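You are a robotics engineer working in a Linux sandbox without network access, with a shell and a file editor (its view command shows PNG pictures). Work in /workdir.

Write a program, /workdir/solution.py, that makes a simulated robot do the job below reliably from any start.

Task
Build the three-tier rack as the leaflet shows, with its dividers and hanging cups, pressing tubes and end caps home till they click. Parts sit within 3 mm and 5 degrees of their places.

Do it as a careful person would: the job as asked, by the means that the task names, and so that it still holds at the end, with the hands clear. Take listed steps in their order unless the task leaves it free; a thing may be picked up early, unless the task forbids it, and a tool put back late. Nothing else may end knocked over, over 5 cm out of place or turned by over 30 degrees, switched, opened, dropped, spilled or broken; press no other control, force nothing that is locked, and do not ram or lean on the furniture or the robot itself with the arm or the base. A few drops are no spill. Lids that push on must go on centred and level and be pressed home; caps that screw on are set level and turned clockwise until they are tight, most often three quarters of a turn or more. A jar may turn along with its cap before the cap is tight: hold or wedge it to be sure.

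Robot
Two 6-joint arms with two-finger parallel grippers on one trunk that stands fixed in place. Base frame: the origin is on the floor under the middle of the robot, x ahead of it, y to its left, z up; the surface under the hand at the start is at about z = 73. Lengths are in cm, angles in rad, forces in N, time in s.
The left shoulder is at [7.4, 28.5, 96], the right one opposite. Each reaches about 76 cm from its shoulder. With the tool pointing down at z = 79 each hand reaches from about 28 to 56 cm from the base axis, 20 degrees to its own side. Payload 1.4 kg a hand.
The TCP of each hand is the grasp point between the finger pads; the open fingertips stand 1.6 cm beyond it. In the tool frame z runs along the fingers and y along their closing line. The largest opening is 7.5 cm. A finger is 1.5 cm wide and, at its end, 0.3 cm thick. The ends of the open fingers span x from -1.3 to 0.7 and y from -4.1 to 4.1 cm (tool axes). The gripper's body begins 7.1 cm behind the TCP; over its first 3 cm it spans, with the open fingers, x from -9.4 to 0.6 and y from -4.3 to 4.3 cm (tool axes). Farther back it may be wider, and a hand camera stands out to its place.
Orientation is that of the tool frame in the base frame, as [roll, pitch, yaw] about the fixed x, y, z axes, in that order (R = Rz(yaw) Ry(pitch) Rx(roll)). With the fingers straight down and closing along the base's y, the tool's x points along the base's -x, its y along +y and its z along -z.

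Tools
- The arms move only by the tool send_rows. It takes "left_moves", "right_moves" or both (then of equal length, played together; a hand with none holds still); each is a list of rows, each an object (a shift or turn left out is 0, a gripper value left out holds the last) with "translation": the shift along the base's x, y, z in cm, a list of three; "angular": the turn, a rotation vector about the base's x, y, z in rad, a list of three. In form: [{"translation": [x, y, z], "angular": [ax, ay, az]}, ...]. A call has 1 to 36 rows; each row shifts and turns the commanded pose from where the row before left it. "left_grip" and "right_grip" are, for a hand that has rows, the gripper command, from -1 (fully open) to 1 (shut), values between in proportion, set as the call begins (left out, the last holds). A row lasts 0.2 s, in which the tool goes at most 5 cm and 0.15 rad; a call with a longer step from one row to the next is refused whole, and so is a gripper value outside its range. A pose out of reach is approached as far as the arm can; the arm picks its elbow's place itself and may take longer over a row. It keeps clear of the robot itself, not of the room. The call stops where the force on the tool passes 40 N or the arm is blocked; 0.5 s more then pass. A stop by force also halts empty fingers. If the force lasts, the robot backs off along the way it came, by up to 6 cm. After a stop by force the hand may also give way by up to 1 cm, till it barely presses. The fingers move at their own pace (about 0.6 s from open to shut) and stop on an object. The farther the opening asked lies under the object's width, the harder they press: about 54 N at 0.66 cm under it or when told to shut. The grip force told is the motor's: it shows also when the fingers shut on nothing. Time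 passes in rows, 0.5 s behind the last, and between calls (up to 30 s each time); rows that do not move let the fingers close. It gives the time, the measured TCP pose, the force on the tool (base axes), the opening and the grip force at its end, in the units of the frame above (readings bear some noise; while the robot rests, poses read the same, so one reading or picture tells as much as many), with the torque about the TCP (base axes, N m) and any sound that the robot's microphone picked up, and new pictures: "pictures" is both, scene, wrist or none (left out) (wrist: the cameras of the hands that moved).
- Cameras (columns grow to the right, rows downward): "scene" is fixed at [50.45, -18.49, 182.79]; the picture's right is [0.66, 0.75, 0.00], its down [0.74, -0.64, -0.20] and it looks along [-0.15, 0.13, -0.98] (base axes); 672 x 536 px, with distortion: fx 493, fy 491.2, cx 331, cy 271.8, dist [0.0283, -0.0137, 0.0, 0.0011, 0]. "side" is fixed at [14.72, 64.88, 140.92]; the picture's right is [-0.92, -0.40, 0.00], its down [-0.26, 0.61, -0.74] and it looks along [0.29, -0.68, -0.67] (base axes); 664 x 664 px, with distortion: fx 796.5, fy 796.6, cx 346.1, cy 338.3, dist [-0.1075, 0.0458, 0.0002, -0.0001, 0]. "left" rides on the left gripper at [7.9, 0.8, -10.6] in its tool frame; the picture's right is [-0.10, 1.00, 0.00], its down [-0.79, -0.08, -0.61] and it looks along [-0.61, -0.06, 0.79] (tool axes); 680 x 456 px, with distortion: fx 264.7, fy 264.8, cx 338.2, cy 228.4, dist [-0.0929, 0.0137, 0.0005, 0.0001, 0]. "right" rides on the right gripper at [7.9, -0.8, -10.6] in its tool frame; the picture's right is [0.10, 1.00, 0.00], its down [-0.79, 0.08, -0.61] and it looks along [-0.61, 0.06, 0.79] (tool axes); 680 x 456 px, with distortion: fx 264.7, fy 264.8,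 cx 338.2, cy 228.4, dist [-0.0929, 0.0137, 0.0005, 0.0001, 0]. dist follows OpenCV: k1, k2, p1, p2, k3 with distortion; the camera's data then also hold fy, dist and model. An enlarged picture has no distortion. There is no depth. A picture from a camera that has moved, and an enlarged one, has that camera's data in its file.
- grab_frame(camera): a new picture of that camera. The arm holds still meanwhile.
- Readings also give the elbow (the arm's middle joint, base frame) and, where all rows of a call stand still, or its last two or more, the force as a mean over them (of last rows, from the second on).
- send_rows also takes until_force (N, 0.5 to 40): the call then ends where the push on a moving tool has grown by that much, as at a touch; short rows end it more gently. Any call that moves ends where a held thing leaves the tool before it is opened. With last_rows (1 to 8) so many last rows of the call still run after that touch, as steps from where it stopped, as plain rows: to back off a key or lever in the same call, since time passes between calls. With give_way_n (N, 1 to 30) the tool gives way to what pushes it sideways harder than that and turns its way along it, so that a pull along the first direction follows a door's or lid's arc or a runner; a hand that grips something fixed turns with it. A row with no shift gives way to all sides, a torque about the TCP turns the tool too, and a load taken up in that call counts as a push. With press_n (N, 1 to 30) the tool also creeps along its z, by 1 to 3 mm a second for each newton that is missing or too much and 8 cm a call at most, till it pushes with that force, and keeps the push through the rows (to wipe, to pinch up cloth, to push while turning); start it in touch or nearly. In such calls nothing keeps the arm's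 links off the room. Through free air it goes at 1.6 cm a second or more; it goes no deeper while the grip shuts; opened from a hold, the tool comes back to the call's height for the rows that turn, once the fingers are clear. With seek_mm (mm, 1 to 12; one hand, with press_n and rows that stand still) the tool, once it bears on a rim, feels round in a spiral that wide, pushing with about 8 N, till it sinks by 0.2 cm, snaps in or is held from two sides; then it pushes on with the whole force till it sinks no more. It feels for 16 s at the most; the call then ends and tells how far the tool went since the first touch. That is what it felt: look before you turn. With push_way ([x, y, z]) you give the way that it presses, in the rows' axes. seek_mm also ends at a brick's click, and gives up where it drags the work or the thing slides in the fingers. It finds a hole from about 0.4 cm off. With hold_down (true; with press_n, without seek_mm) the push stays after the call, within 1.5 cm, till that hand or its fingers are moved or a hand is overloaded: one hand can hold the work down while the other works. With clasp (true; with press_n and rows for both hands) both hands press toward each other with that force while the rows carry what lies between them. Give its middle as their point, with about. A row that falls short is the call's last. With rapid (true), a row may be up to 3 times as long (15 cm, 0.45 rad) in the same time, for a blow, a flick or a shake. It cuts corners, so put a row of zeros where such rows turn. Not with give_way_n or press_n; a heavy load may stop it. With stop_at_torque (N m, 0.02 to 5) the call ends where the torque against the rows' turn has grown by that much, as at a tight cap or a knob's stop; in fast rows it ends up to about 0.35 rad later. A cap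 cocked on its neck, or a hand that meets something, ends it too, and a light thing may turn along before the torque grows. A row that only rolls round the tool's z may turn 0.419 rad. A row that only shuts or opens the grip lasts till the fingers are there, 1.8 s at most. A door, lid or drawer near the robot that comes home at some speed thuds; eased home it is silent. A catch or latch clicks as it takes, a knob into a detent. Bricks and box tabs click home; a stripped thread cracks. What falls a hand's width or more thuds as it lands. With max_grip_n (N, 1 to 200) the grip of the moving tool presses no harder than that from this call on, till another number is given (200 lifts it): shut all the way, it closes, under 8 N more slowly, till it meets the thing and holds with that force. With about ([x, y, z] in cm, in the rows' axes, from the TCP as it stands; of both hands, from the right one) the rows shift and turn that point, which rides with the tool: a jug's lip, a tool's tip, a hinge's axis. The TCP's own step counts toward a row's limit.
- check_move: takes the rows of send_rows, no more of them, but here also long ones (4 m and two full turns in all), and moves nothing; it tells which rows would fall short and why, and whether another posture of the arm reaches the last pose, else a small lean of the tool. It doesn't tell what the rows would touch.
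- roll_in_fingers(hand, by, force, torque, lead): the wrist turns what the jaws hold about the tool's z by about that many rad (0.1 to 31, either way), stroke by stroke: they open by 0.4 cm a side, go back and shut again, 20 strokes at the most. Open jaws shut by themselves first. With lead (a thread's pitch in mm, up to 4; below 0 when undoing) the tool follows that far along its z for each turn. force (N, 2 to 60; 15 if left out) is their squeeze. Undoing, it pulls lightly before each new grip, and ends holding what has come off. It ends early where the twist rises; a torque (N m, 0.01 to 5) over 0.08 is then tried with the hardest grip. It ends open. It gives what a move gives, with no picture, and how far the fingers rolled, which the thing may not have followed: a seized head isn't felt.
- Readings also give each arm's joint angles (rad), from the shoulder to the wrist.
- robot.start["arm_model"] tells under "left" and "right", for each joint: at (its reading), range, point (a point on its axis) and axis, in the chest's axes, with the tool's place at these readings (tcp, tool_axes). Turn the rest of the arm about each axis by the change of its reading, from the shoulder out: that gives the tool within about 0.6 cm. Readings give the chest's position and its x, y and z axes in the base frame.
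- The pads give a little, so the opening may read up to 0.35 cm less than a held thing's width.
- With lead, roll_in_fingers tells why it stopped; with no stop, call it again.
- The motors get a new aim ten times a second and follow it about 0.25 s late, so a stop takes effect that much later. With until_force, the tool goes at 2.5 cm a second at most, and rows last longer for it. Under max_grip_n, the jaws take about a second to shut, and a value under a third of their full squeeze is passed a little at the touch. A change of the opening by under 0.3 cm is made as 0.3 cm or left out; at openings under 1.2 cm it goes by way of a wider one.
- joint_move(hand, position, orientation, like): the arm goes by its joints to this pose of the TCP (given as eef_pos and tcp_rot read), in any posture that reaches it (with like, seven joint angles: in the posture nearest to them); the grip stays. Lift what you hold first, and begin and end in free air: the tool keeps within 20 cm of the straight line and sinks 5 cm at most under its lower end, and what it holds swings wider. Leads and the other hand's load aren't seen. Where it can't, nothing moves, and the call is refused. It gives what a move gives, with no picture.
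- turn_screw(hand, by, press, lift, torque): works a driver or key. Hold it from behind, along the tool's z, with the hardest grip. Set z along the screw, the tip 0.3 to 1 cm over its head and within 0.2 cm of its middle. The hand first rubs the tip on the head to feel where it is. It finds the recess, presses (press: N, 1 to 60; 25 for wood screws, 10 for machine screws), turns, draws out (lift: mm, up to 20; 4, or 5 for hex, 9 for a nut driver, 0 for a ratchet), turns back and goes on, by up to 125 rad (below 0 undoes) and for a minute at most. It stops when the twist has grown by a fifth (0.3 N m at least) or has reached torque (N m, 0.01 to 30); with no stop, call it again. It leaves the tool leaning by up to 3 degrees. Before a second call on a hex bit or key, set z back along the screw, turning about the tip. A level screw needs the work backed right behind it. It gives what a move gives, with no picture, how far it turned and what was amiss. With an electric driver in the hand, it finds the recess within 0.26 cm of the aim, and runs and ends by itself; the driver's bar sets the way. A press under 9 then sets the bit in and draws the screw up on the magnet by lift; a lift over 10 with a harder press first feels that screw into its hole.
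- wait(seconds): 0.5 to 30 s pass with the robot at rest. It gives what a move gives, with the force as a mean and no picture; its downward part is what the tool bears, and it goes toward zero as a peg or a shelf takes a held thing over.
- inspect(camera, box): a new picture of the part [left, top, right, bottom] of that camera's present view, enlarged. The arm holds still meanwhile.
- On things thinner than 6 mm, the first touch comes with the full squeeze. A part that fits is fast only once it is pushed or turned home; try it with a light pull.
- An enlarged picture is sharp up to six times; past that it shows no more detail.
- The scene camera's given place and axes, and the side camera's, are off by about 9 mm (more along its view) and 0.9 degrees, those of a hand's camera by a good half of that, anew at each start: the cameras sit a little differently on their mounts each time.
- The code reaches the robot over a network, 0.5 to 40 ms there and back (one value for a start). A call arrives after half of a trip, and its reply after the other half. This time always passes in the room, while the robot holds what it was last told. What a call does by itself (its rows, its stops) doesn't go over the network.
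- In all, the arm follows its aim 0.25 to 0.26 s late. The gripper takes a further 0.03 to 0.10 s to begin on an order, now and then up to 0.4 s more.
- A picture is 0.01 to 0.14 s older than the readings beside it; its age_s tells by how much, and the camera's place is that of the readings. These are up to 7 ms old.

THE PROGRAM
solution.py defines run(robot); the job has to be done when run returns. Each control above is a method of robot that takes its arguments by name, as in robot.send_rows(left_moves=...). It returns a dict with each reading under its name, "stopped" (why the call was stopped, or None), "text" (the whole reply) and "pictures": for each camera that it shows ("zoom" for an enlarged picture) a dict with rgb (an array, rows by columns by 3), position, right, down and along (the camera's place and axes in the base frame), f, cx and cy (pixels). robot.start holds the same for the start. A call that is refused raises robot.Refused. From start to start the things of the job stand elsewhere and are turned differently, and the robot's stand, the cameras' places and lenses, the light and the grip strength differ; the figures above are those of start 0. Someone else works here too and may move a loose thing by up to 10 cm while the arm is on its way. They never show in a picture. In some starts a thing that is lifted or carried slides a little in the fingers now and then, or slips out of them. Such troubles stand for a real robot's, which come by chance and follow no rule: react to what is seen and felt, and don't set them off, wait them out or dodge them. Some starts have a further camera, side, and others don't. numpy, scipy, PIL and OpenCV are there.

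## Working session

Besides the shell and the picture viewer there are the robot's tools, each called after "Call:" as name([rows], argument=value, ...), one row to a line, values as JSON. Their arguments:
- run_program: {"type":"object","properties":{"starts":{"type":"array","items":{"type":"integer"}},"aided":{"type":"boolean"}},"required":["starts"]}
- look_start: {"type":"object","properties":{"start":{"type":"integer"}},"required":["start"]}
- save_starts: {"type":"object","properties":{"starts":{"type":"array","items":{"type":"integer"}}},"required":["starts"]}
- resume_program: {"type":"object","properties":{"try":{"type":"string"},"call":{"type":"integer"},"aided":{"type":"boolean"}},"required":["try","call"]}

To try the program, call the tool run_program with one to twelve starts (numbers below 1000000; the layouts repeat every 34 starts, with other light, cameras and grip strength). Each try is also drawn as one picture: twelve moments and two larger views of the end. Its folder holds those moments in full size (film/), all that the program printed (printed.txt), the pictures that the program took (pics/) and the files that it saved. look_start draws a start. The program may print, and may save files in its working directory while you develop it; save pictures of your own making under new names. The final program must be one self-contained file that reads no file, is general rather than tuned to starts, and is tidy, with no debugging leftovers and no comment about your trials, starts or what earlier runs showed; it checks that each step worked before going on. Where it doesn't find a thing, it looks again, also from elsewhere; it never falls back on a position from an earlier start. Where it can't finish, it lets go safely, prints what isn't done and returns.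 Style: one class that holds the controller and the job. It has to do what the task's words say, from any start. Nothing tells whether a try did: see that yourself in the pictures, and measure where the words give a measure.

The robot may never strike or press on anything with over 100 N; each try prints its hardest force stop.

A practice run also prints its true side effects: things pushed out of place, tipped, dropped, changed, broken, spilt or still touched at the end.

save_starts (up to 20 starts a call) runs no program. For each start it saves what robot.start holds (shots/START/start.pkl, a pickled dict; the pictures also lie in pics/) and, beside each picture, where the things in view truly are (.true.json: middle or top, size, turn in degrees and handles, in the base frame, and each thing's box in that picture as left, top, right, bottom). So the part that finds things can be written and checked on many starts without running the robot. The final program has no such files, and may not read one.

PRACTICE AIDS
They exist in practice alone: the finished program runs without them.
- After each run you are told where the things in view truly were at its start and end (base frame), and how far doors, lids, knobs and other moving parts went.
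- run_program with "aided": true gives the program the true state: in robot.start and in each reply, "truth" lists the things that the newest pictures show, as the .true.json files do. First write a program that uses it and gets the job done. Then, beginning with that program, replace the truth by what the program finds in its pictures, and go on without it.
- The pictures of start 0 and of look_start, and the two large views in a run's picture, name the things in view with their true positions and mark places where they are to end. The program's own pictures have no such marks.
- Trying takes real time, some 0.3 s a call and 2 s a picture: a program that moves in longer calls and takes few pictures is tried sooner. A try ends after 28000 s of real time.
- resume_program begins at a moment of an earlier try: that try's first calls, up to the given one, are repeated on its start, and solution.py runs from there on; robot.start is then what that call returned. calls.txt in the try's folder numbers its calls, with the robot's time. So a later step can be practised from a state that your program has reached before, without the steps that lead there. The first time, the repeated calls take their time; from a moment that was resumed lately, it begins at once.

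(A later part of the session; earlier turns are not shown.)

```bash
cd /workdir && cat dev/src/e_core.py
```

```text
# ---------------------------------------------------------------- the controller and the job

REACH = np.array([45, 45, 35, 25, 20, 14])
STIFFNESS = np.array([8000, 8000, 8000, 1000, 1000, 1000])
STILL = {"translation": [0, 0, 0]}
OPEN, BACK, LIFT = 7.5, 6.0, 4.0
ATTEMPTS = 7
RESTING = 0.2, 0.2, 0.01, 0.002, 0.002, 0.02
GUESSED = 0.4, 0.4, 0.02, 0.004, 0.004, 0.1
SHIFTED = 0.8, 0.8, 0.1, 0.005, 0.005, 0.1
GRIPPED = 0.25, 0.03, 0.25, 0.008, 0.04, 0.008
SLIPPED = 0.5, 0.02, 0.5, 0.005, 0.1, 0.005
ASKEW = 0.5, 0.5, 0.5, 0.06, 0.06, 0.06
IN_HOLDER = 0.08, 0.08, 0.02, 0.005, 0.005, 0.005
SEATED = 0.02, 0.02, 0.02, 0.005, 0.005, 0.005


class RackBuilder:
    """Trouble in a step is raised as RuntimeError; the step is then tried anew."""

    def __init__(self, robot):
        self.robot, self.reading, self.clicked = robot, robot.start, False
        self.rng = np.random.default_rng(0)
        self.nodes, self.cov = [], np.zeros((0, 0))
        self.kit, self.parts = kit(), []
        self.missing = [self.node(np.eye(4), np.zeros(6), name=name, tint=tint, done=False, cargo=[], **fields)
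                        for name, (count, tint, fields) in self.kit.items() for _ in range(count)]
        self.base, = (part for part in self.missing if part.name == "cream tray")
        self.variety = 0
        self.trunk = np.eye(4), shape([], corners((-15, -44, 76), (15.1, 44, 90)), corners((-6, -4, 90), (4, 4, 170)))
        self.fences = [fence(np.eye(4), (15, -80, 0), (90, 80, 14))]
        self.table = self.node(pose(TABLE * UP), np.zeros(6), name="mat", shape=shape(
            [loft(block(*MAT, -0.3, 0)[1:], 1.0)], corners((-200, -200, -20), (200, 200, 0))))
        self.arms = [self.new_arm(name) for name in ("left", "right")]
        scene = robot.start["pictures"]["scene"]
        self.scene = self.node(camera_pose(scene), (0.6, 0.6, 1.2, 0.012, 0.012, 0.012),
                               name="scene", view=lens(scene))

    def new_arm(self, name):
        arm = self.node(np.eye(4), np.zeros(6), **vars(arm_model(self.robot.start, name)))
        arm.q = arm.aim = self.joints(arm)
        arm.sag = np.zeros(6)
        arm.bias, arm.bias_slot = np.zeros(6), self.grow((0.015, 0.015, 0.015, 0.03, 0.05, 0.05))
        picture = self.robot.start["pictures"][name]
        arm.mount = inv(forward(arm, arm.q)) @ camera_pose(picture)
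        arm.eye = self.node(arm.mount, (0.3, 0.3, 0.6, 0.006, 0.006, 0.006), arm, name=name, view=lens(picture))
        arm.width = arm.opening = self.reading[name + "_width"]
        arm.load = None
        arm.limbs = limb_shapes(arm)
        arm.skins = [skin(limb.points, 4) for limb in arm.limbs]
        return arm

    def other(self, arm):
        return self.arms[arm is self.arms[0]]

    # ------------------------------------------------------------ the estimate

    def grow(self, spread):
        """Adds six states to the filter."""
        n = len(self.cov)
        self.cov = np.pad(self.cov, (0, 6))
        self.cov[n:, n:] = np.diag(np.square(spread))
        return slice(n, n + 6)

    def node(self, local, spread, parent=None, **fields):
        """An uncertain pose, local to a parent; its states are a twist in its own axes."""
        self.nodes.append(Record(local=local, parent=parent, slot=self.grow(spread), bias=None, **fields))
        return self.nodes[-1]

    def where(self, node):
        if node is None:
            return np.eye(4)
        base = self.where(node.parent) if node.bias is None else forward(node, node.q + node.bias)
        return base @ node.local

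    def rates(self, node):
        """A node's twist in the base frame per unit of each state."""
        if node is None:
            return np.zeros((6, len(self.cov)))
        J = self.rates(node.parent)
        J[:, node.slot] = adjoint(self.where(node))
        if node.bias is not None:
            J[:, node.bias_slot] = joint_rates(node, node.q + node.bias)
        return J

    def relative(self, node, other):
        """A node's pose in another's axes, and its twist there per unit of each state."""
        T = self.where(node)
        return inv(self.where(other)) @ T, adjoint(inv(T)) @ (self.rates(node) - self.rates(other))

    def update(self, H, info, pull, floor):
        """Takes in what is known of the twist H @ states, and trusts it no finer than floor."""
        gain = self.cov @ H.T @ inv(np.eye(6) + info @ (H @ self.cov @ H.T + floor))
        step = gain @ pull
        self.cov -= gain @ info @ H @ self.cov
        self.cov = (self.cov + self.cov.T) / 2
        for node in self.nodes:
            node.local = node.local @ pose(*step[node.slot].reshape(2, 3))
        for arm in self.arms:
            arm.bias = arm.bias + step[arm.bias_slot]

    def doubt(self, node, spread):
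        """A covariance from spreads along the tool's axes, or the base's about the node's middle."""
        T, arm = self.where(node), node.parent or node
        axes = pose(apply(T, node.shape.centre)) if arm.bias is None else self.where(arm)
        A = adjoint(inv(T) @ axes) * spread
        return A @ A.T

    def loosen(self, node, spread, keep=1.0):
        self.cov[node.slot] *= keep
        self.cov[:, node.slot] *= keep
        self.cov[node.slot, node.slot] += self.doubt(node, spread)

    def attach(self, node, parent):
        """From now on the node rides with this parent."""
        node.local, H = self.relative(node, parent)
        node.parent = parent
        F = np.eye(len(self.cov))
        F[node.slot] = H
        self.cov = F @ self.cov @ F.T

    def put(self, node, parent, local, spread):
        """Forgets the node's past and starts from a new pose."""
        node.parent, node.local = parent, local
        self.loosen(node, spread, keep=0)

    def follow(self, arm, q):
        """Takes new joint readings; the farther the arm has gone, the less its last small error holds."""
        way = norm(REACH * (q - arm.q))
        if way > 0.01:
            keep = 0.97 * np.exp(-way / 40)
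            arm.q, arm.local = q, pose(*keep * twist(arm.local).reshape(2, 3))
            spread = np.sqrt(1 - keep ** 2) * np.repeat((0.15, 0.005), 3)
            self.loosen(arm, spread, keep)

    # ------------------------------------------------------------ looking

    def robot_shapes(self, arm, q=None):
        """The (pose, shape) pairs of an arm, with its hand last."""
        q = arm.q + arm.bias if q is None else q
        hand = forward(arm, q) @ arm.local, hand_shape(round(arm.width, 1), arm.side)
        return list(zip(links(arm.screws, q)[1:4], arm.limbs)) + [hand]

    def blockers(self, eye, but=None):
        """What may hide things from a camera, as (pose in its axes, solids)."""
        things = [(self.where(part), part.shape.solids) for part in self.parts if part is not but]
        things.append((self.trunk[0], self.trunk[1].solids))
        for arm in self.arms:
            shapes = [(T, body.solids) for T, body in self.robot_shapes(arm)]
            things += [(shapes[-1][0], shapes[-1][1][:-2])] if arm.eye is eye else shapes
        back = inv(self.where(eye))
        return [(back @ T, solids) for T, solids in things]

    def picture(self, eye, points=None):
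        """A new picture, enlarged to show the points; None if they are out of view."""
        if points is None:
            reply = self.robot.grab_frame(camera=eye.name)
        else:
            X, size = apply(inv(self.where(eye)), points), eye.view.size
            u = project(eye.view, X[X[:, 2] > 2]).clip(0, size)
            if len(u) == 0 or np.ptp(u, axis=0).min() < 2:
                return None
            least = max(1 / 6, 0.028 * eye.view.f[0] / X[:, 2].mean())
            half = size / 2 * min(max(*np.ptp(u, axis=0) / size, least), 1)
            middle = np.clip((u.min(0) + u.max(0)) / 2, half, size - half)
            reply = self.robot.inspect(camera=eye.name, box=np.r_[middle - half, middle + half].astype(int).tolist())
        picture, = reply["pictures"].values()
        if eye.parent is not None:
            self.follow(eye.parent, inverse(eye.parent, camera_pose(picture) @ inv(eye.parent.mount)))
        return Record(eye=eye, shown=[], **vars(lens(picture)))

    def fit(self, view, part, loose=None, spread=0):
        """Fits a part to a picture, with more doubt about a loose node, without changing the estimate.

        A part's apparent size tells little about its distance.
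        """
        prior, H = self.relative(part, view.eye)
        _, width, length = np.sort(np.ptp(part.shape.box, axis=0))
        ray = np.r_[part.shape.centre - inv(prior)[:3, 3], 0, 0, 0] * 0.06 / width
        floor = np.diag(np.repeat((0.012, 0.02 / length), 3) ** 2) + np.outer(ray, ray)
        cov = H @ self.cov @ H.T + floor
        if loose:
            cov += H[:, loose.slot] @ self.doubt(loose, spread) @ H[:, loose.slot].T
        others, sight = self.blockers(view.eye, part), unit(apply(prior, part.shape.centre))

        def blockers(T):
            farther = pose(sight * (sight @ gap(prior, T)[0]))
            return [(T, part.shape.solids)] + [(farther @ other, solids) for other, solids in others]

        fit = fit_shape(view, prior, cov, part.shape.edges, self.where(part)[2, :3], blockers)
        return fit and Record(H=H, floor=floor, **vars(fit))

    def refine(self, view, part):
        """Updates the estimate if the part shows about where it should, and tells whether it did."""
        edge_on = part.name == "divider" and part.parent is view.eye.parent
        fit = None if edge_on else self.fit(view, part)
        if fit is None:
            return False
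        if (fit.quality < 0.8 or fit.surprise > 4) and part.parent not in view.shown:
            doubt = (part, SLIPPED) if part.parent in self.arms else (self.root(part), SHIFTED)
            wide = self.fit(view, part, *doubt)
            if wide and wide.quality > 0.6 and better(wide, fit) > (0.08 if fit.surprise < 4 else -0.02):
                self.loosen(*doubt)
                fit = wide
        if fit.quality < 0.54 - 0.06 * self.variety or fit.surprise > 7:
            return False
        self.update(fit.H, fit.info, fit.pull, fit.floor)
        view.shown.append(part)
        return True

    def portrait(self, eye, parts, margin=1.5):
        """One picture of the parts."""
        points = np.vstack([apply(self.where(part), part.shape.box) for part in parts])
        return self.picture(eye, (points[:, None] + corners([-margin] * 3, [margin] * 3)).reshape(-1, 3))

    def look(self, eye, *parts, margin=1.5):
        """Looks at the parts; tells of each whether it showed."""
        view = self.portrait(eye, parts, margin)
        return [view is not None and self.refine(view, part) for part in parts]

    def see_fingers(self, arm):
        """Finds how a hand's camera sits from the fingers' outline."""
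        view = self.picture(arm.eye)
        prior, H = self.relative(arm, arm.eye)
        floor = np.diag(np.square((0.05, 0.025, 0.05, 0.01, 0.01, 0.01)))
        fit = fit_shape(view, prior, H @ self.cov @ H.T, finger_edges(arm.width), np.zeros(3), lambda T: [])
        if fit is None or fit.quality < 0.7:
            return False
        self.update(H, fit.info, fit.pull, floor)
        return True

    # ------------------------------------------------------------ planning

    def obstacles(self, arm, but=None, other=True):
        """What an arm has to keep off, as (pose, shape) pairs."""
        things = [(self.where(part), part.shape) for part in self.parts + [self.table]
                  if part.parent is not arm and part is not but]
        things += [self.trunk] + [(self.where(self.table) @ T, body) for T, body in self.fences]
        return things + (self.robot_shapes(self.other(arm)) if other else [])

    def bulk(self, arm):
        """Points on the hand and on its load, in tool axes."""
        points, opening = hand_skin(arm.side)
        load = [apply(arm.load.local, arm.load.skin)] if arm.load else []
        return np.vstack([points + opening * arm.width] + load)

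    def room(self, arm, q, hand, obstacles, margin=0.0):
        """The clearance of an arm at each of the true joint angles q.

        With margin, a point loses that share of its distance from the fingertips.
        """
        moved = links(arm.screws, q)
        upper = arm.skins[0][arm.skins[0][:, 2] > arm.points[1, 2] + 8]
        tools = moved[5] @ arm.home
        points = [carried(T, p) for T, p in zip(moved[1:4], [upper] + arm.skins[1:])]
        points = np.concatenate(points + [carried(tools, hand)], 1)
        room = clearance(points, obstacles)
        if margin:
            room -= margin * np.clip(norm(points - tools[:, None, :3, 3], axis=-1) - 2.5, 0, 15)
        rear = hand_skin(arm.side)[0]
        own = clearance(carried(inv(moved[1]) @ tools, rear[rear[:, 2] < -9]), [(np.eye(4), arm.limbs[0])], 4.5)
        return np.minimum(room.min(1), own.min(1) - 1.5)

    def route(self, arm, goal):
        """Joint angles between which straight moves lead clear of everything to the goal, or None."""
        hand, obstacles = self.bulk(arm), self.obstacles(arm)
        ends = np.array([arm.q + arm.bias, goal])
        T = forward(arm, ends)
        near = [shifted(E, way * d) for E in T for d in (2, 5, 9, 14)
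                for way in (UP, -E[:3, 2], UP - E[:3, 2], (-1, 0, 0.3) * np.ones(3))]
        spots = np.r_[ends, inverse(arm, np.array(near))]
        for count in (20, 80, 250, 500):
            mix = ends[0] + self.rng.uniform(-0.2, 1.2, (count, 1)).clip(0, 1) * (goal - ends[0])
            noise = self.rng.normal(size=mix.shape) * self.rng.uniform(0.05, min(0.1 + count / 400, 0.6), (count, 1))
            high = forward(arm, mix + noise)
            high[:, :3, 3] += self.rng.uniform((-8, 0, 0), (2, 0, 22), (count, 3))
            spots = np.r_[spots, inverse(arm, high)]
            room = self.room(arm, spots, hand, obstacles)
            keep = (np.arange(len(spots)) < 2) | ((strain(arm, spots) < 1) & (room > 1.2))
            spots, room = spots[keep], room[keep]
            way = norm(REACH * (spots[:, None] - spots), axis=-1)
            cost = way * (1 + way * count / 5000) + 10 + 4 * (6 - room[:, None] - room)
            free = np.zeros(way.shape, bool)
            for _ in range(100 + count):
                before = dijkstra(cost, indices=1, return_predecessors=True)[1]
                path = [0]
                while path[-1] > 1 or len(path) == 1:
                    path.append(before[path[-1]])
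                if path[-1] < 0:
                    break
                for a, b in zip(path, path[1:]):
                    if not free[a, b]:
                        t = np.linspace(0, 1, int(way[a, b] / 2.5) + 3)[1:-1]
                        need = np.minimum(room[a] + 0.1 * t * way[a, b], room[b] + 0.1 * (1 - t) * way[a, b])
                        q = spots[a] + t[:, None] * (spots[b] - spots[a])
                        free[a, b] = (self.room(arm, q, hand, obstacles) > np.minimum(need - 0.4, 2.3)).all()
                    if not free[a, b]:
                        cost[a, b] = cost[b, a] = np.inf
                        break
                else:
                    return spots[path[1:]]
        return None

    # ------------------------------------------------------------ moving

    def joints(self, arm):
        return np.array(self.reading[arm.name + "_joint angles"])[JOINTS]

    def take_reading(self, reading):
        self.reading = reading
        for sound in re.findall("snap|click|pop", str(reading.get("heard"))):
            self.clicked = sound != "pop"
        for arm in self.arms:
            arm.width = reading[arm.name + "_width"]
            if abs(self.joints(arm) - arm.q).max() > 0.004:
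                self.follow(arm, self.joints(arm))

    def rows(self, arm, aims):
        T = forward(arm, np.vstack([arm.aim, aims]))
        return [{"translation": shift.tolist(), "angular": turn.tolist()} for shift, turn in map(gap, T, T[1:])]

    def allowed(self, arm, aims):
        """Whether the robot itself would follow a run of joint angles."""
        rows = self.rows(arm, aims[::-1][::len(aims) // 36 + 1][::-1])
        with suppress(self.robot.Refused):
            return "short" not in self.robot.check_move(**{arm.name + "_moves": rows})["text"]
        return True

    def send(self, arm, aims, rest=0, **options):
        """Commands a run of joint angles as rows."""
        rows = self.rows(arm, aims) + [STILL] * rest
        for k in range(0, len(rows), 36):
            self.take_reading(self.robot.send_rows(**{arm.name + "_moves": rows[k:k + 36]}, **options))
            self.follow(arm, self.joints(arm))
            if self.reading["stopped"] or "out of reach" in self.reading["text"]:
                self.halt(arm, self.reading["stopped"] or "out of reach")
        arm.aim = np.array(aims[-1])

    def halt(self, arm, reason):
        """After a move that fell short, aims the arm at where it is."""
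        arm.aim, arm.sag = self.joints(arm), np.zeros(6)
        position, orientation, like = (list(self.reading[arm.name + key])
                                       for key in ("_eef_pos", "_tcp_rot", "_joint angles"))
        with suppress(self.robot.Refused):
            self.take_reading(self.robot.joint_move(hand=arm.name, position=position,
                                                    orientation=orientation, like=like))
        raise RuntimeError(f"the {arm.name} arm was stopped ({reason})")

    def legs(self, arm, path, speed=1.0):
        """Rows of joint angles through the path, easing in and out of each leg."""
        aims = []
        for a, b in zip([arm.aim, *path], path):
            T = forward(arm, np.linspace(a, b, 21))
            steps = norm(list(map(gap, T, T[1:])), axis=-1).max(0) * 20
            count = int(max(steps / (4.5, 0.135)) * np.pi / 2 / speed) + 2
            aims.append(a + (1 - np.cos(np.linspace(0, np.pi, count + 1)[1:, None])) / 2 * (b - a))
        return np.vstack(aims)

    def aim_for(self, arm, T):
        """The joint readings at which the tool truly has pose T."""
        return inverse(arm, T @ inv(arm.local)) - arm.bias

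    def drive(self, arm, q):
        """Goes round everything to the true joint angles q; tells whether there was a way."""
        for _ in range(3):
            path = self.route(arm, q)
            if path is None:
                return False
            aims = self.legs(arm, path - arm.bias)
            if self.allowed(arm, aims):
                break
        else:
            return False
        arm.sag = np.zeros(6)
        self.send(arm, aims, rest=1)
        if abs(arm.aim - arm.q).max() > 0.07:
            self.halt(arm, "it fell short")
        if arm.load:
            self.loosen(arm.load, np.multiply(SLIPPED, 0.2))
        return True

    def travel(self, arm, T):
        """Goes to the tool pose T; an idle arm in the way makes room."""
        q, other = inverse(arm, T), self.other(arm)
        if other.load is None and self.room(arm, q[None], self.bulk(arm), self.robot_shapes(other))[0] < 2.9:
            self.park(other)
        if not (self.drive(arm, q) or other.load is None and self.park(other) and self.drive(arm, q)):
            raise RuntimeError(f"the {arm.name} arm finds no free way")

    def park(self, arm):
        """Takes an arm aside; tells whether it moved."""
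        q = inverse(arm, shifted(downward(1.15 * arm.side, 0.35), (20, 60 * arm.side, 102)))
        return abs(q - arm.bias - arm.q).max() > 0.1 and self.drive(arm, q)

    def glide(self, arm, *poses, pace=1.0):
        """Goes straight through tool poses; tells how far the tool ends from the last."""
        path = [forward(arm, arm.aim - arm.sag + arm.bias) @ arm.local]
        for T in poses:
            start, (shift, turn) = path[-1], gap(path[-1], T)
            count = int(max(norm(shift), 15 * norm(turn)) / pace) + 1
            path += [shifted(pose(turn=turn * t) @ shifted(start, -start[:3, 3]), start[:3, 3] + shift * t)
                     for t in np.linspace(0, 1, count + 1)[1:]]
        aims = self.aim_for(arm, np.array(path[1:]))
        if strain(arm, aims).max() > 1.4:
            raise RuntimeError(f"the {arm.name} arm does not reach that far")
        self.send(arm, aims + arm.sag, rest=1)
        return gap(poses[-1], self.where(arm))[0]

    def withdraw(self, arm):
        """Lifts a load clear, or opens the fingers a little and draws them back, as far as the arm can."""
        if not arm.load:
            self.grip(arm, max(arm.opening, arm.width))
        T, arm.sag = self.where(arm), np.zeros(6)
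        way = LIFT * UP if arm.load else -BACK * T[:3, 2]
        poses = np.array([shifted(T, share * way) for share in np.linspace(1, 0, 9)])
        self.glide(arm, poses[np.maximum(strain(arm, self.aim_for(arm, poses)), 1.3).argmin()])

    def trim(self, arm):
        """From now on, aims beyond the goal by what the joints now fall short."""
        arm.sag = np.clip(arm.aim - arm.q, -0.03, 0.03)

    def settle(self, arm, T, axes, within=0.09, goes=6):
        """Corrects the aim till the tool, or its load, is close to where pose T has it along the given axes.

        Tells whether it was there already.
        """
        held = arm.load.local if arm.load else np.eye(4)
        for go in range(goes):
            error = axes @ axes.T @ gap(T @ held, self.where(arm) @ held)[0]
            if norm(error) < within:
                return go == 0
            arm.sag = arm.sag + self.aim_for(arm, T) - self.aim_for(arm, shifted(T, 0.8 * error))
            self.glide(arm, T)
        return False

    def push(self, arm, T, point, force):
        """Strains the soft joints so that the tool, held at pose T, exerts a force at a point."""
        q = self.aim_for(arm, T)
        torque = joint_rates(arm, q + arm.bias).T @ np.r_[force, np.cross(point, force)]
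        self.send(arm, self.legs(arm, [q + torque / STIFFNESS], 0.7), rest=1)

    def grip(self, arm, width):
        if width == 0 or abs(min(width, OPEN) - arm.width) > 0.15:
            self.send(arm, [arm.aim], **{arm.name + "_grip": 1 - min(width, OPEN) / 3.75})
```

```bash
cd /workdir && cat dev/src/g_job.py
```

```text
    # ------------------------------------------------------------ choosing grasps and views

    def effort(self, arm, tools, openings, obstacles):
        """How awkward each tool pose is to come to and to leave; infinite where it can't be done."""
        poses = np.stack([tools, tools @ pose((0, 0, -BACK)), shifted(tools, BACK * UP)])
        q = inverse(arm, poses.reshape(-1, 4, 4)).reshape(3, -1, 6)
        worst = strain(arm, q).max(0)
        cost = np.where((worst < 1 + 0.15 * self.variety) & (abs(q - q[0]).max((0, 2)) < 1), 2 * worst, np.inf)
        points, opening = hand_skin(arm.side)
        for angles in q[:2]:
            good = np.flatnonzero(cost < np.inf)
            for i in np.array_split(good, len(good) // 200 + 1) if len(good) else ():
                hand = points + opening * openings[i, None, None]
                room = self.room(arm, angles[i], hand, obstacles, 0.07 - 0.03 * self.variety)
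                cost[i] += np.where(room > 0, 1.5 * np.exp(-room.clip(0) / 0.5), np.inf)
        return cost

    def options(self, arm, part, poses, holds, extra=()):
        """For each pose of a part and each grasp, the least effort of an arm and the tool pose for it."""
        tools = np.array(poses)[:, None] @ part.turns[:, None, None] @ holds.tools
        openings = np.broadcast_to(holds.openings, tools.shape[:3]).ravel()
        obstacles = self.obstacles(arm, part, other=False) + list(extra)
        cost = self.effort(arm, tools.reshape(-1, 4, 4), openings, obstacles).reshape(tools.shape[:3])
        best = cost.argmin(0), *np.indices(cost.shape[1:])
        return cost[best], tools[best]

    def holds(self, arm, part):
        """The grasps that an arm has or can get on a part, with their effort and their present tool poses."""
        if part.parent is arm:
            return Record(tools=inv(part.local)[None], widths=[arm.width], openings=[arm.opening], costs=np.zeros(1),
                          starts=[self.where(arm)])
        (cost,), (starts,) = self.options(arm, part, [self.where(part)], part.grasps)
        cost += part.grasps.costs + self.variety * self.rng.random(len(cost))
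        fields = dict(vars(part.grasps), costs=cost, starts=starts)
        return Record(**{name: values[cost < np.inf] for name, values in fields.items()})

    def moves(self, part, goals):
        """For each goal, the best way of taking a part there with one grasp."""
        best = [Record(cost=np.inf)] * len(goals)
        for arm in [part.parent] if part.parent.bias is not None else self.arms:
            holds = self.holds(arm, part)
            if len(holds.costs) == 0:
                continue
            costs, tools = self.options(arm, part, goals, holds)
            for k, cost in enumerate(costs + holds.costs):
                i = cost.argmin()
                if cost[i] < best[k].cost:
                    best[k] = Record(cost=cost[i], arm=arm, part=part, tool=holds.tools[i], width=holds.widths[i],
                                     opening=holds.openings[i], start=inv(self.where(part)) @ holds.starts[i],
                                     goal=tools[k, i] @ inv(holds.tools[i]))
        return best

    def taking(self, part, extra):
        """The least effort of taking a part where it is, with some more obstacles."""
        return min((self.options(arm, part, [self.where(part)], part.grasps, extra)[0] + part.grasps.costs).min()
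                   for arm in self.arms)

    def onward(self, part, spots, goal, extra=()):
        """The effort of taking a part from each spot to the goal; high if that needs a further stop."""
        best = np.full(len(spots), np.inf)
        for arm in self.arms:
            taking = self.options(arm, part, spots, part.grasps, extra)[0] + part.grasps.costs
            placing = self.options(arm, part, [goal], part.grasps, extra)[0]
            best = np.minimum(best, (taking + np.minimum(placing, 10)).min(1))
        return best

    def stopover(self, part, goal=None, extra=()):
        """A move to a free spot on the mat from which the part can go on to the goal."""
        count = 4000 // len(part.turns)
        places = self.rng.uniform(-1, 1, (2000, 3)) * (*MAT, np.pi)
        spots = np.array([pose((x, y, 0), yaw * UP) for x, y, yaw in places]) @ part.rest
        spots = spots[(abs(carried(spots, part.shape.box)[..., :2]) < np.subtract(MAT, 1)).all((1, 2))]
        spots = self.where(self.table) @ spots
        others = [(self.where(p), p.shape) for p in self.parts if p is not part] + list(extra)
        room = clearance(carried(spots, part.skin[::3]), others, 4).min(1)
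        keep = np.flatnonzero(room > np.clip(room.max() - 1, 1, 2.6))[:count // 5]
        moves = self.moves(part, spots[keep]) if len(keep) else []
        costs = np.array([move.cost for move in moves]) + (4 - room[keep]) / 2
        best = [i for i in np.argsort(costs)[:count // 20 + 20] if costs[i] < np.inf]
        costs = costs[best]
        if best and goal is not None:
            costs += self.onward(part, spots[keep[best]], goal, extra)
        if not (costs < np.inf).any():
            if self.variety > 0.8 and part.parent is self.table:
                self.lose(part)
            raise RuntimeError(f"no grasp takes the {part.name} to its place")
        return moves[best[costs.argmin()]]

    def watch(self, arm, points, busy=()):
        """Takes a hand's camera to where it sees the points, clear of the busy shapes."""
        middle, count = points.mean(0), 1500
        bearing = np.arctan2(*(middle - arm.points[0])[1::-1])
        tools = np.array([downward(yaw, tilt) @ pose(turn=(lean, 0, 0)) for yaw, tilt, lean in
                          self.rng.uniform((bearing - 1.5, -0.3, -0.3), (bearing + 1.5, 1.5, 0.3), (count, 3))])
        sight = self.rng.triangular(20, 20, 48, (count, 1)) * (tools[:, :3, :3] @ unit(np.array([-0.35, 0, 1])))
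        tools[:, :3, 3] = middle - sight - tools[:, :3, :3] @ arm.mount[:3, 3]
        tools = np.r_[[self.where(arm)], tools]
        q, obstacles = inverse(arm, tools), self.obstacles(arm) + list(busy)
        good = np.flatnonzero(strain(arm, q) < 0.7)[:600]
        good = good[self.room(arm, q[good], self.bulk(arm), obstacles) > 2.9][:100]
        things = self.obstacles(self.other(arm), other=False) + self.robot_shapes(self.other(arm))
        across = unit(np.cross(middle - self.where(self.other(arm).eye)[:3, 3], UP))
        scores = []
        for i in good:
            back = inv(tools[i] @ arm.eye.local)
            X = apply(back, points)
            seen = (abs(project(arm.eye.view, X) / arm.eye.view.size - 0.5) < 0.45).all(1) & (X[:, 2] > 5)
            own = tools[i], hand_shape(OPEN, arm.side)
            seen &= ~hidden(X, [(back @ T, body.solids[:8]) for T, body in [own]]
                            + [(back @ T, body.solids) for T, body in things])
            scores.append(seen.mean() + 0.4 * abs(across @ unit(middle - inv(back)[:3, 3]))
                          - norm(X.mean(0)) / 100 + (0.1 - self.variety) * (i == 0))
        return any(i == 0 or self.drive(arm, q[i]) for i in good[np.argsort(scores)[::-1][:3]])

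    # ------------------------------------------------------------ handling

    def pick(self, move):
        """Takes the part of a move, unless it is held already."""
        arm, part = move.arm, move.part
        if arm.load is part:
            return
        arm.opening = move.opening
        self.grip(arm, arm.opening)
        self.travel(arm, self.where(part) @ move.start @ pose((0, 0, -BACK)))
        shown = [p for p in self.parts if p is part.parent] + [part]
        for back in (2.5, 0):
            self.loosen(part, (0.1, 0.1, 0.02, 0.003, 0.003, 0.01))
            seen = self.look(arm.eye, *shown)
            if not seen[-1] and back:
                self.lose(part if seen[0] else self.root(part))
                raise RuntimeError(f"the {part.name} is not where it was")
            T = self.where(part) @ move.start @ pose((0, 0, -back))
            if not back:
                self.trim(arm)
            miss = self.glide(arm, T)
        if norm(miss) > 0.7:
            raise RuntimeError(f"the fingers do not get to the {part.name}")
        self.settle(arm, T, np.eye(3), 0.25, 2)
        miss = (inv(self.where(arm)) @ T)[:3, 3] * (1, 0, 1)
        self.grip(arm, 0)
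        if not max(move.width - 0.4, 0.08) < arm.width < move.width + 0.3:
            raise RuntimeError(f"the fingers missed the {part.name}")
        self.put(part, arm, shifted(inv(move.tool), miss), GRIPPED)
        arm.load, arm.hold = part, arm.width
        self.withdraw(arm)
        self.look(arm.eye, part)

    def release(self, arm, base):
        part, arm.load = arm.load, None
        self.attach(part, base)
        self.loosen(part, (0.1, 0.1, 0.1, 0.02, 0.02, 0.02))
        self.withdraw(arm)

    def shift(self, move):
        """Takes a part to another spot on the mat."""
        self.pick(move)
        arm, part = move.arm, move.part
        self.travel(arm, shifted(move.goal @ inv(part.local), 3 * UP))
        self.look(arm.eye, part)
        self.glide(arm, shifted(move.goal @ inv(part.local), UP))
        self.trim(arm)
        self.glide(arm, shifted(move.goal @ inv(part.local), -0.15 * UP), pace=0.3)
        self.release(arm, self.table)
        self.put(part, self.table, inv(self.where(self.table)) @ move.goal, 2 * np.array(RESTING))
        if not self.look(arm.eye, part)[0]:
            self.lose(part)
            raise RuntimeError(f"the {part.name} is not where it was put")

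    def fetch(self, name, goal):
        """The best move of such a part to the goal, after turning it on the mat if need be."""
        parts = [arm.load for arm in self.arms if arm.load] or self.named(name)
        parts.sort(key=lambda part: norm(self.where(part)[:2, 3] - goal[:2, 3]))
        for _ in range(3 * bool(parts)):
            for part in parts:
                move, = self.moves(part, [goal])
                if move.cost < np.inf:
                    return move
            self.shift(self.stopover(parts[0], goal))
        raise RuntimeError(f"no grasp takes the {name} to its place" if parts else f"no {name} is to be found")

    def seated(self, arm, base, seat, way=np.eye(4)):
        """The tool pose at which the load is in its seat, or at a pose on its way there."""
        return self.where(base) @ seat @ way @ inv(arm.load.local)

    def approach(self, arm, base, seat):
        """Brings the load over its seat, and the other hand's camera to where it sees both."""
        part, other = arm.load, self.other(arm)
        self.travel(arm, shifted(self.seated(arm, base, seat, part.way[0]), 1.8 * UP))
        lowest = part.skin[part.skin[:, 2] < part.skin[:, 2].min() + 2.5]
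        points = apply(self.where(base) @ seat @ part.way[0], lowest[self.rng.permutation(len(lowest))[:40]])
        tools = self.seated(arm, base, seat) @ raised(0, -BACK)
        self.grip(other, OPEN)
        self.watch(other, points, [body for q in inverse(arm, tools) for body in self.robot_shapes(arm, q)])

    def line_up(self, arm, base, seat):
        """Looks at the load and its seat from two sides, and moves till the one is over the other."""
        part = arm.load
        mates = [p for p in self.parts if p is base or p.parent is base and p.name.endswith("tube")]
        self.loosen(self.base, (0.1, 0.1, 0, 0, 0, 0.01))
        for _ in range(4):
            seen = np.any([self.look(each.eye, *mates, part) for each in (arm, self.other(arm))], 0)
            if not seen[:-1].any():
                self.lose(self.base)
                raise RuntimeError("the rack is not where it was")
            if not seen[-1]:
                raise RuntimeError(f"the {part.name} does not show in the fingers")
            T = self.seated(arm, base, seat, part.way[0])
            if norm(gap(T, self.where(arm))[0] * (1, 1, 0.5)) < 0.25:
                return
            if self.glide(arm, T, pace=0.6)[2] > 0.9:
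                raise RuntimeError(f"something is in the {part.name}'s way")
            self.trim(arm)

    def lead_in(self, arm, base, seat, aside):
        """Leads the load into its seat, aiming a little aside; tells whether it got past the rim."""
        part = arm.load
        axes = (self.where(base) @ seat)[:3, :part.tight]
        way = [shifted(self.seated(arm, base, seat, step), axes @ aside[:part.tight]) for step in part.way]
        self.settle(arm, way[0], axes)
        for T in way[1:]:
            if self.glide(arm, T, pace=0.3)[2] > 0.7 and T is not way[-1]:
                return False
        for _ in range(5 * (part.name == "cup")):
            for each in self.arms:
                self.look(each.eye, base, part)
            if self.settle(arm, self.seated(arm, base, seat, part.way[-1]), axes, 0.07):
                break
        return True

    def press(self, arm, base, seat):
        """Pushes the load down, ever harder till it clicks; tells whether it is deep in its seat."""
        part, point, home = arm.load, (self.where(base) @ seat)[:3, 3], self.seated(arm, base, seat)
        down = unit(0.08 * unit((self.where(base)[:3, 3] - point) * (1, 1, 0)) * (part.force > 0) - UP)
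        height = max(gap(home, self.where(arm))[0][2], 0)
        if height < 0.45 and part.name == "cup":
            return True
        arm.sag = np.zeros(6)
        for force in np.arange(3, part.force + 4, 2.5):
            self.push(arm, shifted(home, height * UP), point, force * down)
            height = max(gap(home, self.where(arm))[0][2], 0)
            if self.clicked or height > 0.8 and force > 5:
                break
        self.push(arm, shifted(home, height * UP), point, 2 * self.clicked * down)
        return height < 0.5

    def regrip(self, arm, base, seat):
        """Takes the load higher up while it stands in its seat, lest the fingers bear on the rim."""
        self.grip(arm, arm.opening)
        self.glide(arm, shifted(self.seated(arm, base, seat), 0.55 * UP))
        self.grip(arm, 0)
        self.put(arm.load, arm, inv(self.where(arm)) @ self.where(base) @ seat @ pose(0.15 * UP), GRIPPED)

    def go_home(self, arm, base, seat, aside):
        """One go at setting the load into its seat; tells whether it is home."""
        self.clicked = False
        try:
            deep = self.lead_in(arm, base, seat, aside) and self.press(arm, base, seat)
            if deep and arm.load.force and not self.clicked:
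                self.note("REGRIP", arm.load.name)
                self.regrip(arm, base, seat)
                self.press(arm, base, seat)
        except RuntimeError:
            if not (arm.load.force and self.clicked):
                raise
        return self.clicked if arm.load.force else deep

    def insert(self, arm, base, seat):
        """Sets the load into its seat and lets go; each further go aims farther round it, and against the drift."""
        part, turn, drift = arm.load, self.rng.uniform(0, 2 * np.pi), np.zeros(2)
        self.approach(arm, base, seat)
        for go in range(5):
            self.line_up(arm, base, seat)
            aside = 0.1 * go ** 0.5 * np.array([np.cos(turn + 2.4 * go), np.sin(turn + 2.4 * go)])
            if self.go_home(arm, base, seat, aside - drift):
                part.done = part.force > 0
                self.release(arm, base)
                if part.done and not self.clicked:
                    part.done = False
                    raise RuntimeError(f"the {part.name} has come loose")
                return
            if not part.force:
                drift += 0.7 * np.clip((inv(self.where(base) @ seat) @ self.where(part))[:2, 3] - aside, -0.3, 0.3)
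            self.note("AGAIN", part.name, drift)
            self.glide(arm, shifted(self.seated(arm, base, seat, part.way[0]), 0.8 * UP), pace=0.6)
            self.loosen(part, np.multiply(SLIPPED, 0.3))
        raise RuntimeError(f"the {part.name} does not go in")

    def shows_seated(self, eye, part):
        """Whether a picture shows a part where it is thought to be, and no better askew."""
        view = self.portrait(eye, [part.parent, part])
        if view is None or not self.refine(view, part.parent):
            return False
        fit, wide = self.fit(view, part), self.fit(view, part, part, ASKEW)
        if fit is None or fit.quality < 0.6 or wide and better(wide, fit) > 0.15:
            return False
        self.update(fit.H, fit.info, fit.pull, fit.floor)
        return True

    def check(self, part, seat, arm):
        """Makes sure by sight that a part sits in its seat; a cup may also have slid along its wall."""
        self.put(part, part.parent, seat, (0.04, 0.04, 0.04, 0.01, 0.01, 0.005))
        self.cov[part.slot.start, part.slot.start] += 0.06 * (part.name == "cup")
        seen = False
        for again in range(3):
            if again:
                self.watch(self.arms[again - 1], apply(self.where(part), part.skin[::5]))
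            seen |= any([self.shows_seated(each.eye, part) for each in (arm, self.other(arm))])
            self.note("seated", part.name, seen, *gap(seat, part.local))
            if seen and abs(twist(inv(seat) @ part.local)[0]) < 0.2 + self.variety / 15:
                return
        self.loosen(part, ASKEW)
        if not any([self.look(each.eye, part.parent, part)[1] for each in self.arms]):
            self.lose(part)
        raise RuntimeError(f"the {part.name} does not sit in its place")

    def install(self, name, base, seat):
        """Brings a part of that name into a seat of the base, unless one has clicked in there."""
        part = self.occupant(base, seat)
        if part and part.done:
            return part
        move = self.fetch(name, self.where(base) @ seat)
        arm, part, seat = move.arm, move.part, inv(self.where(base)) @ move.goal
        self.pick(move)
        self.insert(arm, base, seat)
        if not part.done:
            self.check(part, seat, arm)
        part.done = True
        self.put(part, base, seat, SEATED)
        return part

    def recover(self):
        """Gets the hands clear, and looks for what is missing."""
        for arm in self.arms:
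            if arm.load and arm.width < arm.hold / 2:
                self.lose(arm.load)
                arm.load = None
            if self.room(arm, (arm.q + arm.bias)[None], self.bulk(arm), self.obstacles(arm))[0] < 1.2:
                with suppress(RuntimeError):
                    self.withdraw(arm)
        self.search_everywhere()
        if self.base in self.missing and self.base.done:
            raise RuntimeError("the rack is not to be found")

    def attempt(self, step, *args):
        """Runs a step; after trouble it recovers and tries again, with more and more variety."""
        for count in range(ATTEMPTS):
            self.variety = 2 * count / ATTEMPTS
            try:
                if count:
                    self.recover()
                return step(*args)
            except RuntimeError as error:
                self.note("TROUBLE", error)
                if count == ATTEMPTS - 1:
                    raise error

    # ------------------------------------------------------------ the job

    def named(self, name):
        return [part for part in self.parts if part.name == name and not part.done]

    def choose_site(self):
        """Where on the mat's near side the rack stands free and both arms reach its top."""
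        mat = self.where(self.table)
        sites = np.array([pose((max(mat[0, 3] - MAT[0] + 7.5, 34), y, mat[2, 3]), np.pi / 2 * UP)
                          for y in mat[1, 3] + np.arange(-30, 30)])
        others = [(self.where(part), part.shape) for part in self.parts if part.name not in ("cream tray", "cup")]
        room = clearance(carried(sites, self.base.skin[::3]), others, 5).min(1)
        return sites[(abs(sites[:, 1, 3] + 1) + 2 * np.exp(3 - room)).argmin()]

    def lay_base(self):
        """Sets the base on its site, after clearing away loose parts that the rack would hem in."""
        site = self.choose_site()
        rack = [fence(site, (-11, -6.4, 0), (11, 6.4, 3 * TRAY_HEIGHT + 18.5))]
        top = site @ pose((0, 0, 2 * TRAY_HEIGHT + 17.5))
        goals = {"cup": top @ HOOKS[0], "cap": top @ pose((*SOCKETS[-1], TRAY_HEIGHT))}
        for arm in self.arms:
            if arm.load:
                self.shift(self.stopover(arm.load, extra=rack * (arm.load is not self.base)))
        for part in self.named("cup") + [cap for cap in self.named("cap") if cap.parent is self.table]:
            free, hemmed = (self.taking(part, extra) for extra in ([], rack))
            if clearance(apply(self.where(part), part.skin), rack).min() < 1.7 or hemmed > free + 0.3:
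                self.shift(self.stopover(part, goals[part.name], rack))
        self.shift(self.fetch("cream tray", site))
        self.base.done = True

    def build(self):
        """The leaflet's steps in their order."""
        self.attempt(self.survey)
        self.attempt(self.lay_base)
        base = self.base
        for ribs, post, length, tray in (((-2.7, 2.7), "white tube", 10, "green tray"),
                                         ([0], "blue tube", 7.5, "pink tray"), ([0], "cap", 0, None)):
            for x in ribs:
                self.attempt(self.install, "divider", base, pose((x, 0, TRAY_FLOOR)))
            reach = self.arms[post != "white tube"].points[0]
            for x, y in sorted(SOCKETS, key=lambda s: -norm(apply(self.where(base), (*s, 0)) - reach)):
                self.attempt(self.install, post, base, pose((x, y, TRAY_HEIGHT)))
            if tray:
                base = self.attempt(self.install, tray, base, pose((0, 0, TRAY_HEIGHT + length)))
        near = pose(turn=np.pi * UP * (self.where(base)[0, 1] > 0))
        for hook in HOOKS:
            self.attempt(self.install, "cup", base, near @ hook)

    def finish(self):
        """Lays down what a hand still holds, and takes both hands aside."""
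        for arm in self.arms:
            with suppress(RuntimeError, self.robot.Refused):
                if arm.load:
                    self.shift(self.stopover(arm.load))
                self.park(arm)

    def run(self):
        try:
            self.build()
        except (RuntimeError, self.robot.Refused) as error:
            undone = ", ".join(part.name for part in self.nodes if not getattr(part, "done", True)
                               and not part.name.endswith("holder"))
            print(f"Stopped, as {error}. Not in place: {undone}.")
        self.finish()


def run(robot):
    RackBuilder(robot).run()
```

```bash
cd /workdir && ls runs/024_start84 && ls runs/024_start84/film | head -20 && cat runs/024_start84/printed.txt | head; ls dev; sed -n '/cup/,$p' runs/024_start112/log.txt | tail -70 | cut -c1-200
```

```text
calls.txt
film
film.png
log.txt
ov
pics
printed.txt
replies.pkl
solution.py
survey.pkl
00_0s.png
01_30s.png
02_80s.png
03_116s.png
04_167s.png
05_242s.png
06_345s.png
07_485s.png
08_670s.png
09_790s.png
10_924s.png
11_1072s.png
__pycache__
brief.py
build.sh
bundle.py
c1.py
c2.py
c3.py
c4.py
c5.py
c6.py
devhooks.py
devlib.py
dry.sh
ed.py
exp1.py
exp2.py
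exp3.py
exp4.py
exp5.py
exp6.py
f1.pkl
f1.py
f2.py
f3.pkl
f3.py
f4.py
f5.py
fake.py
g.png
g1.py
g2.png
goes.py
grid.py
h1.py
h2.pkl
h2.py
h3.py
h4.py
h5.py
hooks.py
k1.py
k2.pkl
k2.py
k3.pkl
k3.py
k4.py
kin.py
m1.png
m2.png
m3.png
main.py
mont.py
p1.py
p2.py
p3.py
p4.py
p5.py
p6.py
rb.py
replay.py
s1.py
s2.py
s3.py
showlog.py
sl.py
sounds.py
src
state.py
summ.py
summ2.py
t1.py
t2.py
t3.py
t4.py
t5.py
t6.py
t7.py
t8.py
t9.py
tr.sh
u1.py
u10.py
u11.py
u12.py
u13.py
u14.py
u2.py
u3.py
u4.py
u5.py
u6.py
u7.py
u8.py
u9.py
vis.py
 906  1191   glide left miss [-0.3   -0.027 -0.157] F [-2.  0. -0.] dq [ -8.   6. -18.  11.  -0. -14.]
 907  1193   glide left miss [-0.3   -0.042  0.001] F [ 1. -0. -0.] dq [ -6.  -2.  -3.  -4.   3. -13.]
 908  1194   glide left miss [-0.082  0.014 -0.084] F [ 1. -1.  0.] dq [-0. -0. -9.  4.  5. -6.]
 909  1194    fit left pink tray n 431 q 0.73 s 1.6 blur 3.5 [-0.013 -0.178  0.023  0.001  0.001 -0.   ]
 909  1194    fitW left pink tray n 431 q 0.74 s 0.4 blur 23.8 [-0.02  -0.188  0.027  0.001  0.001 -0.   ]
 909  1194    fit left cup n 345 q 0.66 s 0.6 blur 0.9 [ 0.072  0.005 -0.035 -0.001 -0.001  0.001]
 909  1194    fitW left cup n 344 q 0.66 s 0.3 blur 8.9 [ 0.09  -0.    -0.028 -0.002 -0.004  0.   ]
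 910  1194    fit right pink tray n 305 q 0.68 s 1.1 blur 1.9 [-0.094  0.183 -0.022 -0.    -0.    -0.001]
 910  1194    fitW right pink tray n 320 q 0.72 s 0.8 blur 11.5 [-0.151  0.483 -0.054  0.001  0.001 -0.005]
 910  1194    fit right cup n 352 q 0.83 s 1.3 blur 1.8 [-0.078 -0.059  0.033 -0.002 -0.002  0.   ]
 911  1195   glide left miss [-0.09   0.1   -0.002] F [1. 0. 0.] dq [ 0.  2. -9.  5.  6. -4.]
 912  1196   glide left miss [-0.106  0.049  0.051] F [ 0.  2. -1.] dq [-1.  4. -9.  5.  4. -5.]
 913  1196    fit left pink tray n 433 q 0.66 s 1.4 blur 2.4 [-0.032 -0.107  0.001  0.001 -0.     0.   ]
 913  1196    fitW left pink tray n 422 q 0.68 s 0.2 blur 23.8 [-0.044 -0.119  0.007  0.001  0.    -0.   ]
 913  1196    fit left cup n 343 q 0.64 s 0.5 blur 0.9 [ 0.068  0.002 -0.034 -0.    -0.001  0.   ]
 913  1196    fitW left cup n 343 q 0.65 s 0.3 blur 8.9 [ 0.083 -0.005 -0.029 -0.002 -0.004 -0.   ]
 914  1196    fit right pink tray n 303 q 0.72 s 0.8 blur 1.9 [-0.072  0.143 -0.03  -0.    -0.    -0.001]
 914  1196    fitW right pink tray n 306 q 0.75 s 0.9 blur 11.7 [-0.138  0.484 -0.066  0.001  0.001 -0.004]
 914  1196    fit right cup n 354 q 0.85 s 0.8 blur 1.6 [-0.026 -0.034 -0.002 -0.001 -0.001  0.001]
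 915  1198   glide left miss [-0.075  0.098  0.03 ] F [ 2.  0. -0.] dq [-1.  0. -6.  4.  5. -6.]
 916  1198   glide left miss [-0.075  0.098  0.03 ] F [-0. -1. -1.] dq [ 0.  2. -8.  4.  5. -5.]
 917  1199   glide left miss [-0.097  0.016  0.036] F [-0.  1.  0.] dq [ -1.   4. -10.   6.   3.  -7.]
 918  1199    fit left pink tray n 421 q 0.69 s 0.9 blur 2.4 [-0.061 -0.074  0.015  0.001  0.     0.001]
 918  1199    fitW left pink tray n 425 q 0.70 s 0.4 blur 24.0 [-0.097 -0.074  0.021  0.001  0.002  0.003]
 918  1199    fit left cup n 345 q 0.67 s 0.5 blur 0.9 [ 0.072  0.003 -0.036 -0.    -0.     0.   ]
 918  1199    fitW left cup n 346 q 0.66 s 0.3 blur 8.9 [ 0.086 -0.004 -0.028 -0.002 -0.005 -0.001]
 919  1199    fit right pink tray n 292 q 0.71 s 0.8 blur 1.9 [-0.063  0.142 -0.022  0.    -0.    -0.   ]
 919  1199    fitW right pink tray n 295 q 0.78 s 1.4 blur 11.8 [-0.052  0.032  0.047 -0.006  0.004  0.001]
 919  1199    fit right cup n 354 q 0.86 s 0.8 blur 1.6 [-0.017 -0.032 -0.007 -0.001 -0.001  0.001]
 920  1201   glide left miss [-0.003  0.04  -0.017] F [ 1. -1.  0.] dq [-2. -1. -6.  9.  3. -7.]
 921  1201    fit left pink tray n 425 q 0.72 s 0.9 blur 2.2 [-0.096 -0.     0.014  0.    -0.     0.001]
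 921  1201    fitW left pink tray n 417 q 0.70 s 0.2 blur 23.7 [-0.109  0.004  0.014  0.     0.     0.002]
 921  1201    fit left cup n 345 q 0.70 s 0.5 blur 0.9 [ 0.076  0.005 -0.04  -0.001 -0.001 -0.   ]
 921  1201    fitW left cup n 345 q 0.70 s 0.4 blur 8.9 [ 0.093 -0.    -0.037 -0.002 -0.004 -0.001]
 922  1201    fit right pink tray n 285 q 0.69 s 0.9 blur 2.0 [-0.062  0.15  -0.019  0.     0.    -0.   ]
 922  1201    fitW right pink tray n 312 q 0.79 s 1.5 blur 11.8 [-0.056  0.068  0.051 -0.006  0.004 -0.   ]
 922  1201    fit right cup n 354 q 0.87 s 0.5 blur 2.1 [-0.037  0.013 -0.015 -0.002 -0.     0.001]
 923  1202   glide left miss [-0.111  0.314 -0.135] F [-1.  0. -1.] dq [ -6.   2. -14.  12.  -2.  -8.]
 924  1203   glide left miss [-0.084  0.2    0.047] F [-0.  1.  0.] dq [ -2.   9. -15.  10.  -0.  -7.]
 925  1204   glide left miss [-0.253  0.011  0.043] F [ 0.  2. -2.] dq [ -5.  10. -16.   9.   1.  -9.]
 926  1204    fit left pink tray n 459 q 0.67 s 1.6 blur 4.9 [-0.004 -0.254  0.006  0.001 -0.002  0.001]
 926  1204    fitW left pink tray n 461 q 0.66 s 0.6 blur 24.3 [ 0.007 -0.236 -0.005  0.003 -0.002  0.002]
 926  1204    fit left cup n 346 q 0.65 s 0.4 blur 0.9 [ 0.061  0.004 -0.03  -0.    -0.    -0.   ]
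 926  1204    fitW left cup n 347 q 0.65 s 0.2 blur 8.9 [ 0.078 -0.    -0.026 -0.001 -0.004 -0.001]
 927  1204    fit right pink tray n 316 q 0.74 s 0.7 blur 2.0 [-0.036  0.038 -0.014 -0.002 -0.001  0.   ]
 927  1204    fitW right pink tray n 310 q 0.73 s 0.6 blur 11.8 [-0.074  0.202 -0.032  0.001  0.003 -0.   ]
 927  1204    fit right cup n 355 q 0.86 s 1.2 blur 1.7 [-0.079  0.042 -0.046  0.    -0.001  0.001]
 928  1205   glide left miss [-0.047  0.079 -0.032] F [ 1. -0.  0.] dq [-2.  0. -8.  7.  0. -6.]
 929  1206   glide left miss [-0.066  0.043 -0.036] F [1. 0. 0.] dq [ -3.   2. -10.   7.  -1.  -5.]
 930  1207   grip left 2.25 -> 2.3 0.0
 931  1209   glide left miss [-0.176 -0.049 -0.248] F [-0.  1. -0.] dq [ -7.   2. -10.   7.  -6.  -6.]
 932  1209    fit left pink tray n 519 q 0.73 s 1.9 blur 3.5 [-0.227 -0.012 -0.109 -0.     0.001  0.004]
 932  1209    fitW left pink tray n 521 q 0.72 s 0.9 blur 22.6 [-0.225  0.003 -0.123  0.001  0.002  0.006]
 932  1209    fit left cup n 405 q 0.89 s 2.2 blur 2.5 [ 0.401 -0.033 -0.163  0.009 -0.004  0.001]
 932  1209    fitW left cup n 405 q 0.90 s 0.8 blur 12.4 [ 0.422 -0.023 -0.171  0.012 -0.006  0.003]
 933  1209    fit right pink tray n 364 q 0.73 s 0.7 blur 1.9 [-0.001 -0.001  0.011 -0.001 -0.001 -0.   ]
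 933  1209    fitW right pink tray n 350 q 0.78 s 0.5 blur 11.2 [-0.002  0.006  0.01  -0.003 -0.    -0.001]
 933  1209    fit right cup n 434 q 0.80 s 0.9 blur 1.7 [-0.109  0.098 -0.034  0.005 -0.002  0.001]
 933  1209    fitW right cup n 434 q 0.80 s 0.4 blur 14.4 [-0.129  0.14  -0.042  0.013 -0.002  0.008]
 933  1209 seated cup True [ 0.213 -0.027 -0.014] [ 0.01  -0.004  0.001]
 936  1213    fit left pink tray n 180 q 0.67 s 1.7 blur 6.0 [-0.138 -0.134 -0.135  0.003  0.     0.003]
 936  1213    fitW left pink tray n 182 q 0.81 s 1.7 blur 23.3 [-0.104 -0.063 -0.117  0.01  -0.003  0.005]
 936  1213    fit left cup n 290 q 0.90 s 1.3 blur 1.7 [ 0.043  0.091 -0.012  0.001  0.004 -0.002]
 936  1213    fitW left cup n 291 q 0.93 s 0.5 blur 15.9 [ 0.058  0.084 -0.013  0.002  0.005 -0.027]
 937  1213    fit right pink tray n 346 q 0.66 s 1.1 blur 3.6 [ 0.057 -0.123  0.053 -0.001  0.003 -0.004]
 937  1213    fitW right pink tray n 337 q 0.70 s 0.7 blur 11.7 [-0.043  0.459 -0.04   0.001  0.001 -0.009]
 937  1213    fit right cup n 435 q 0.78 s 1.9 blur 1.4 [-0.121  0.21   0.    -0.001 -0.001 -0.   ]
 937  1213    fitW right cup n 435 q 0.77 s 0.4 blur 14.4 [-0.106  0.219  0.005  0.003 -0.003  0.005]
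 937  1213 seated cup True [ 0.195 -0.008 -0.   ] [ 0.011 -0.004  0.   ]
 941  1228 cpu 85.988
```

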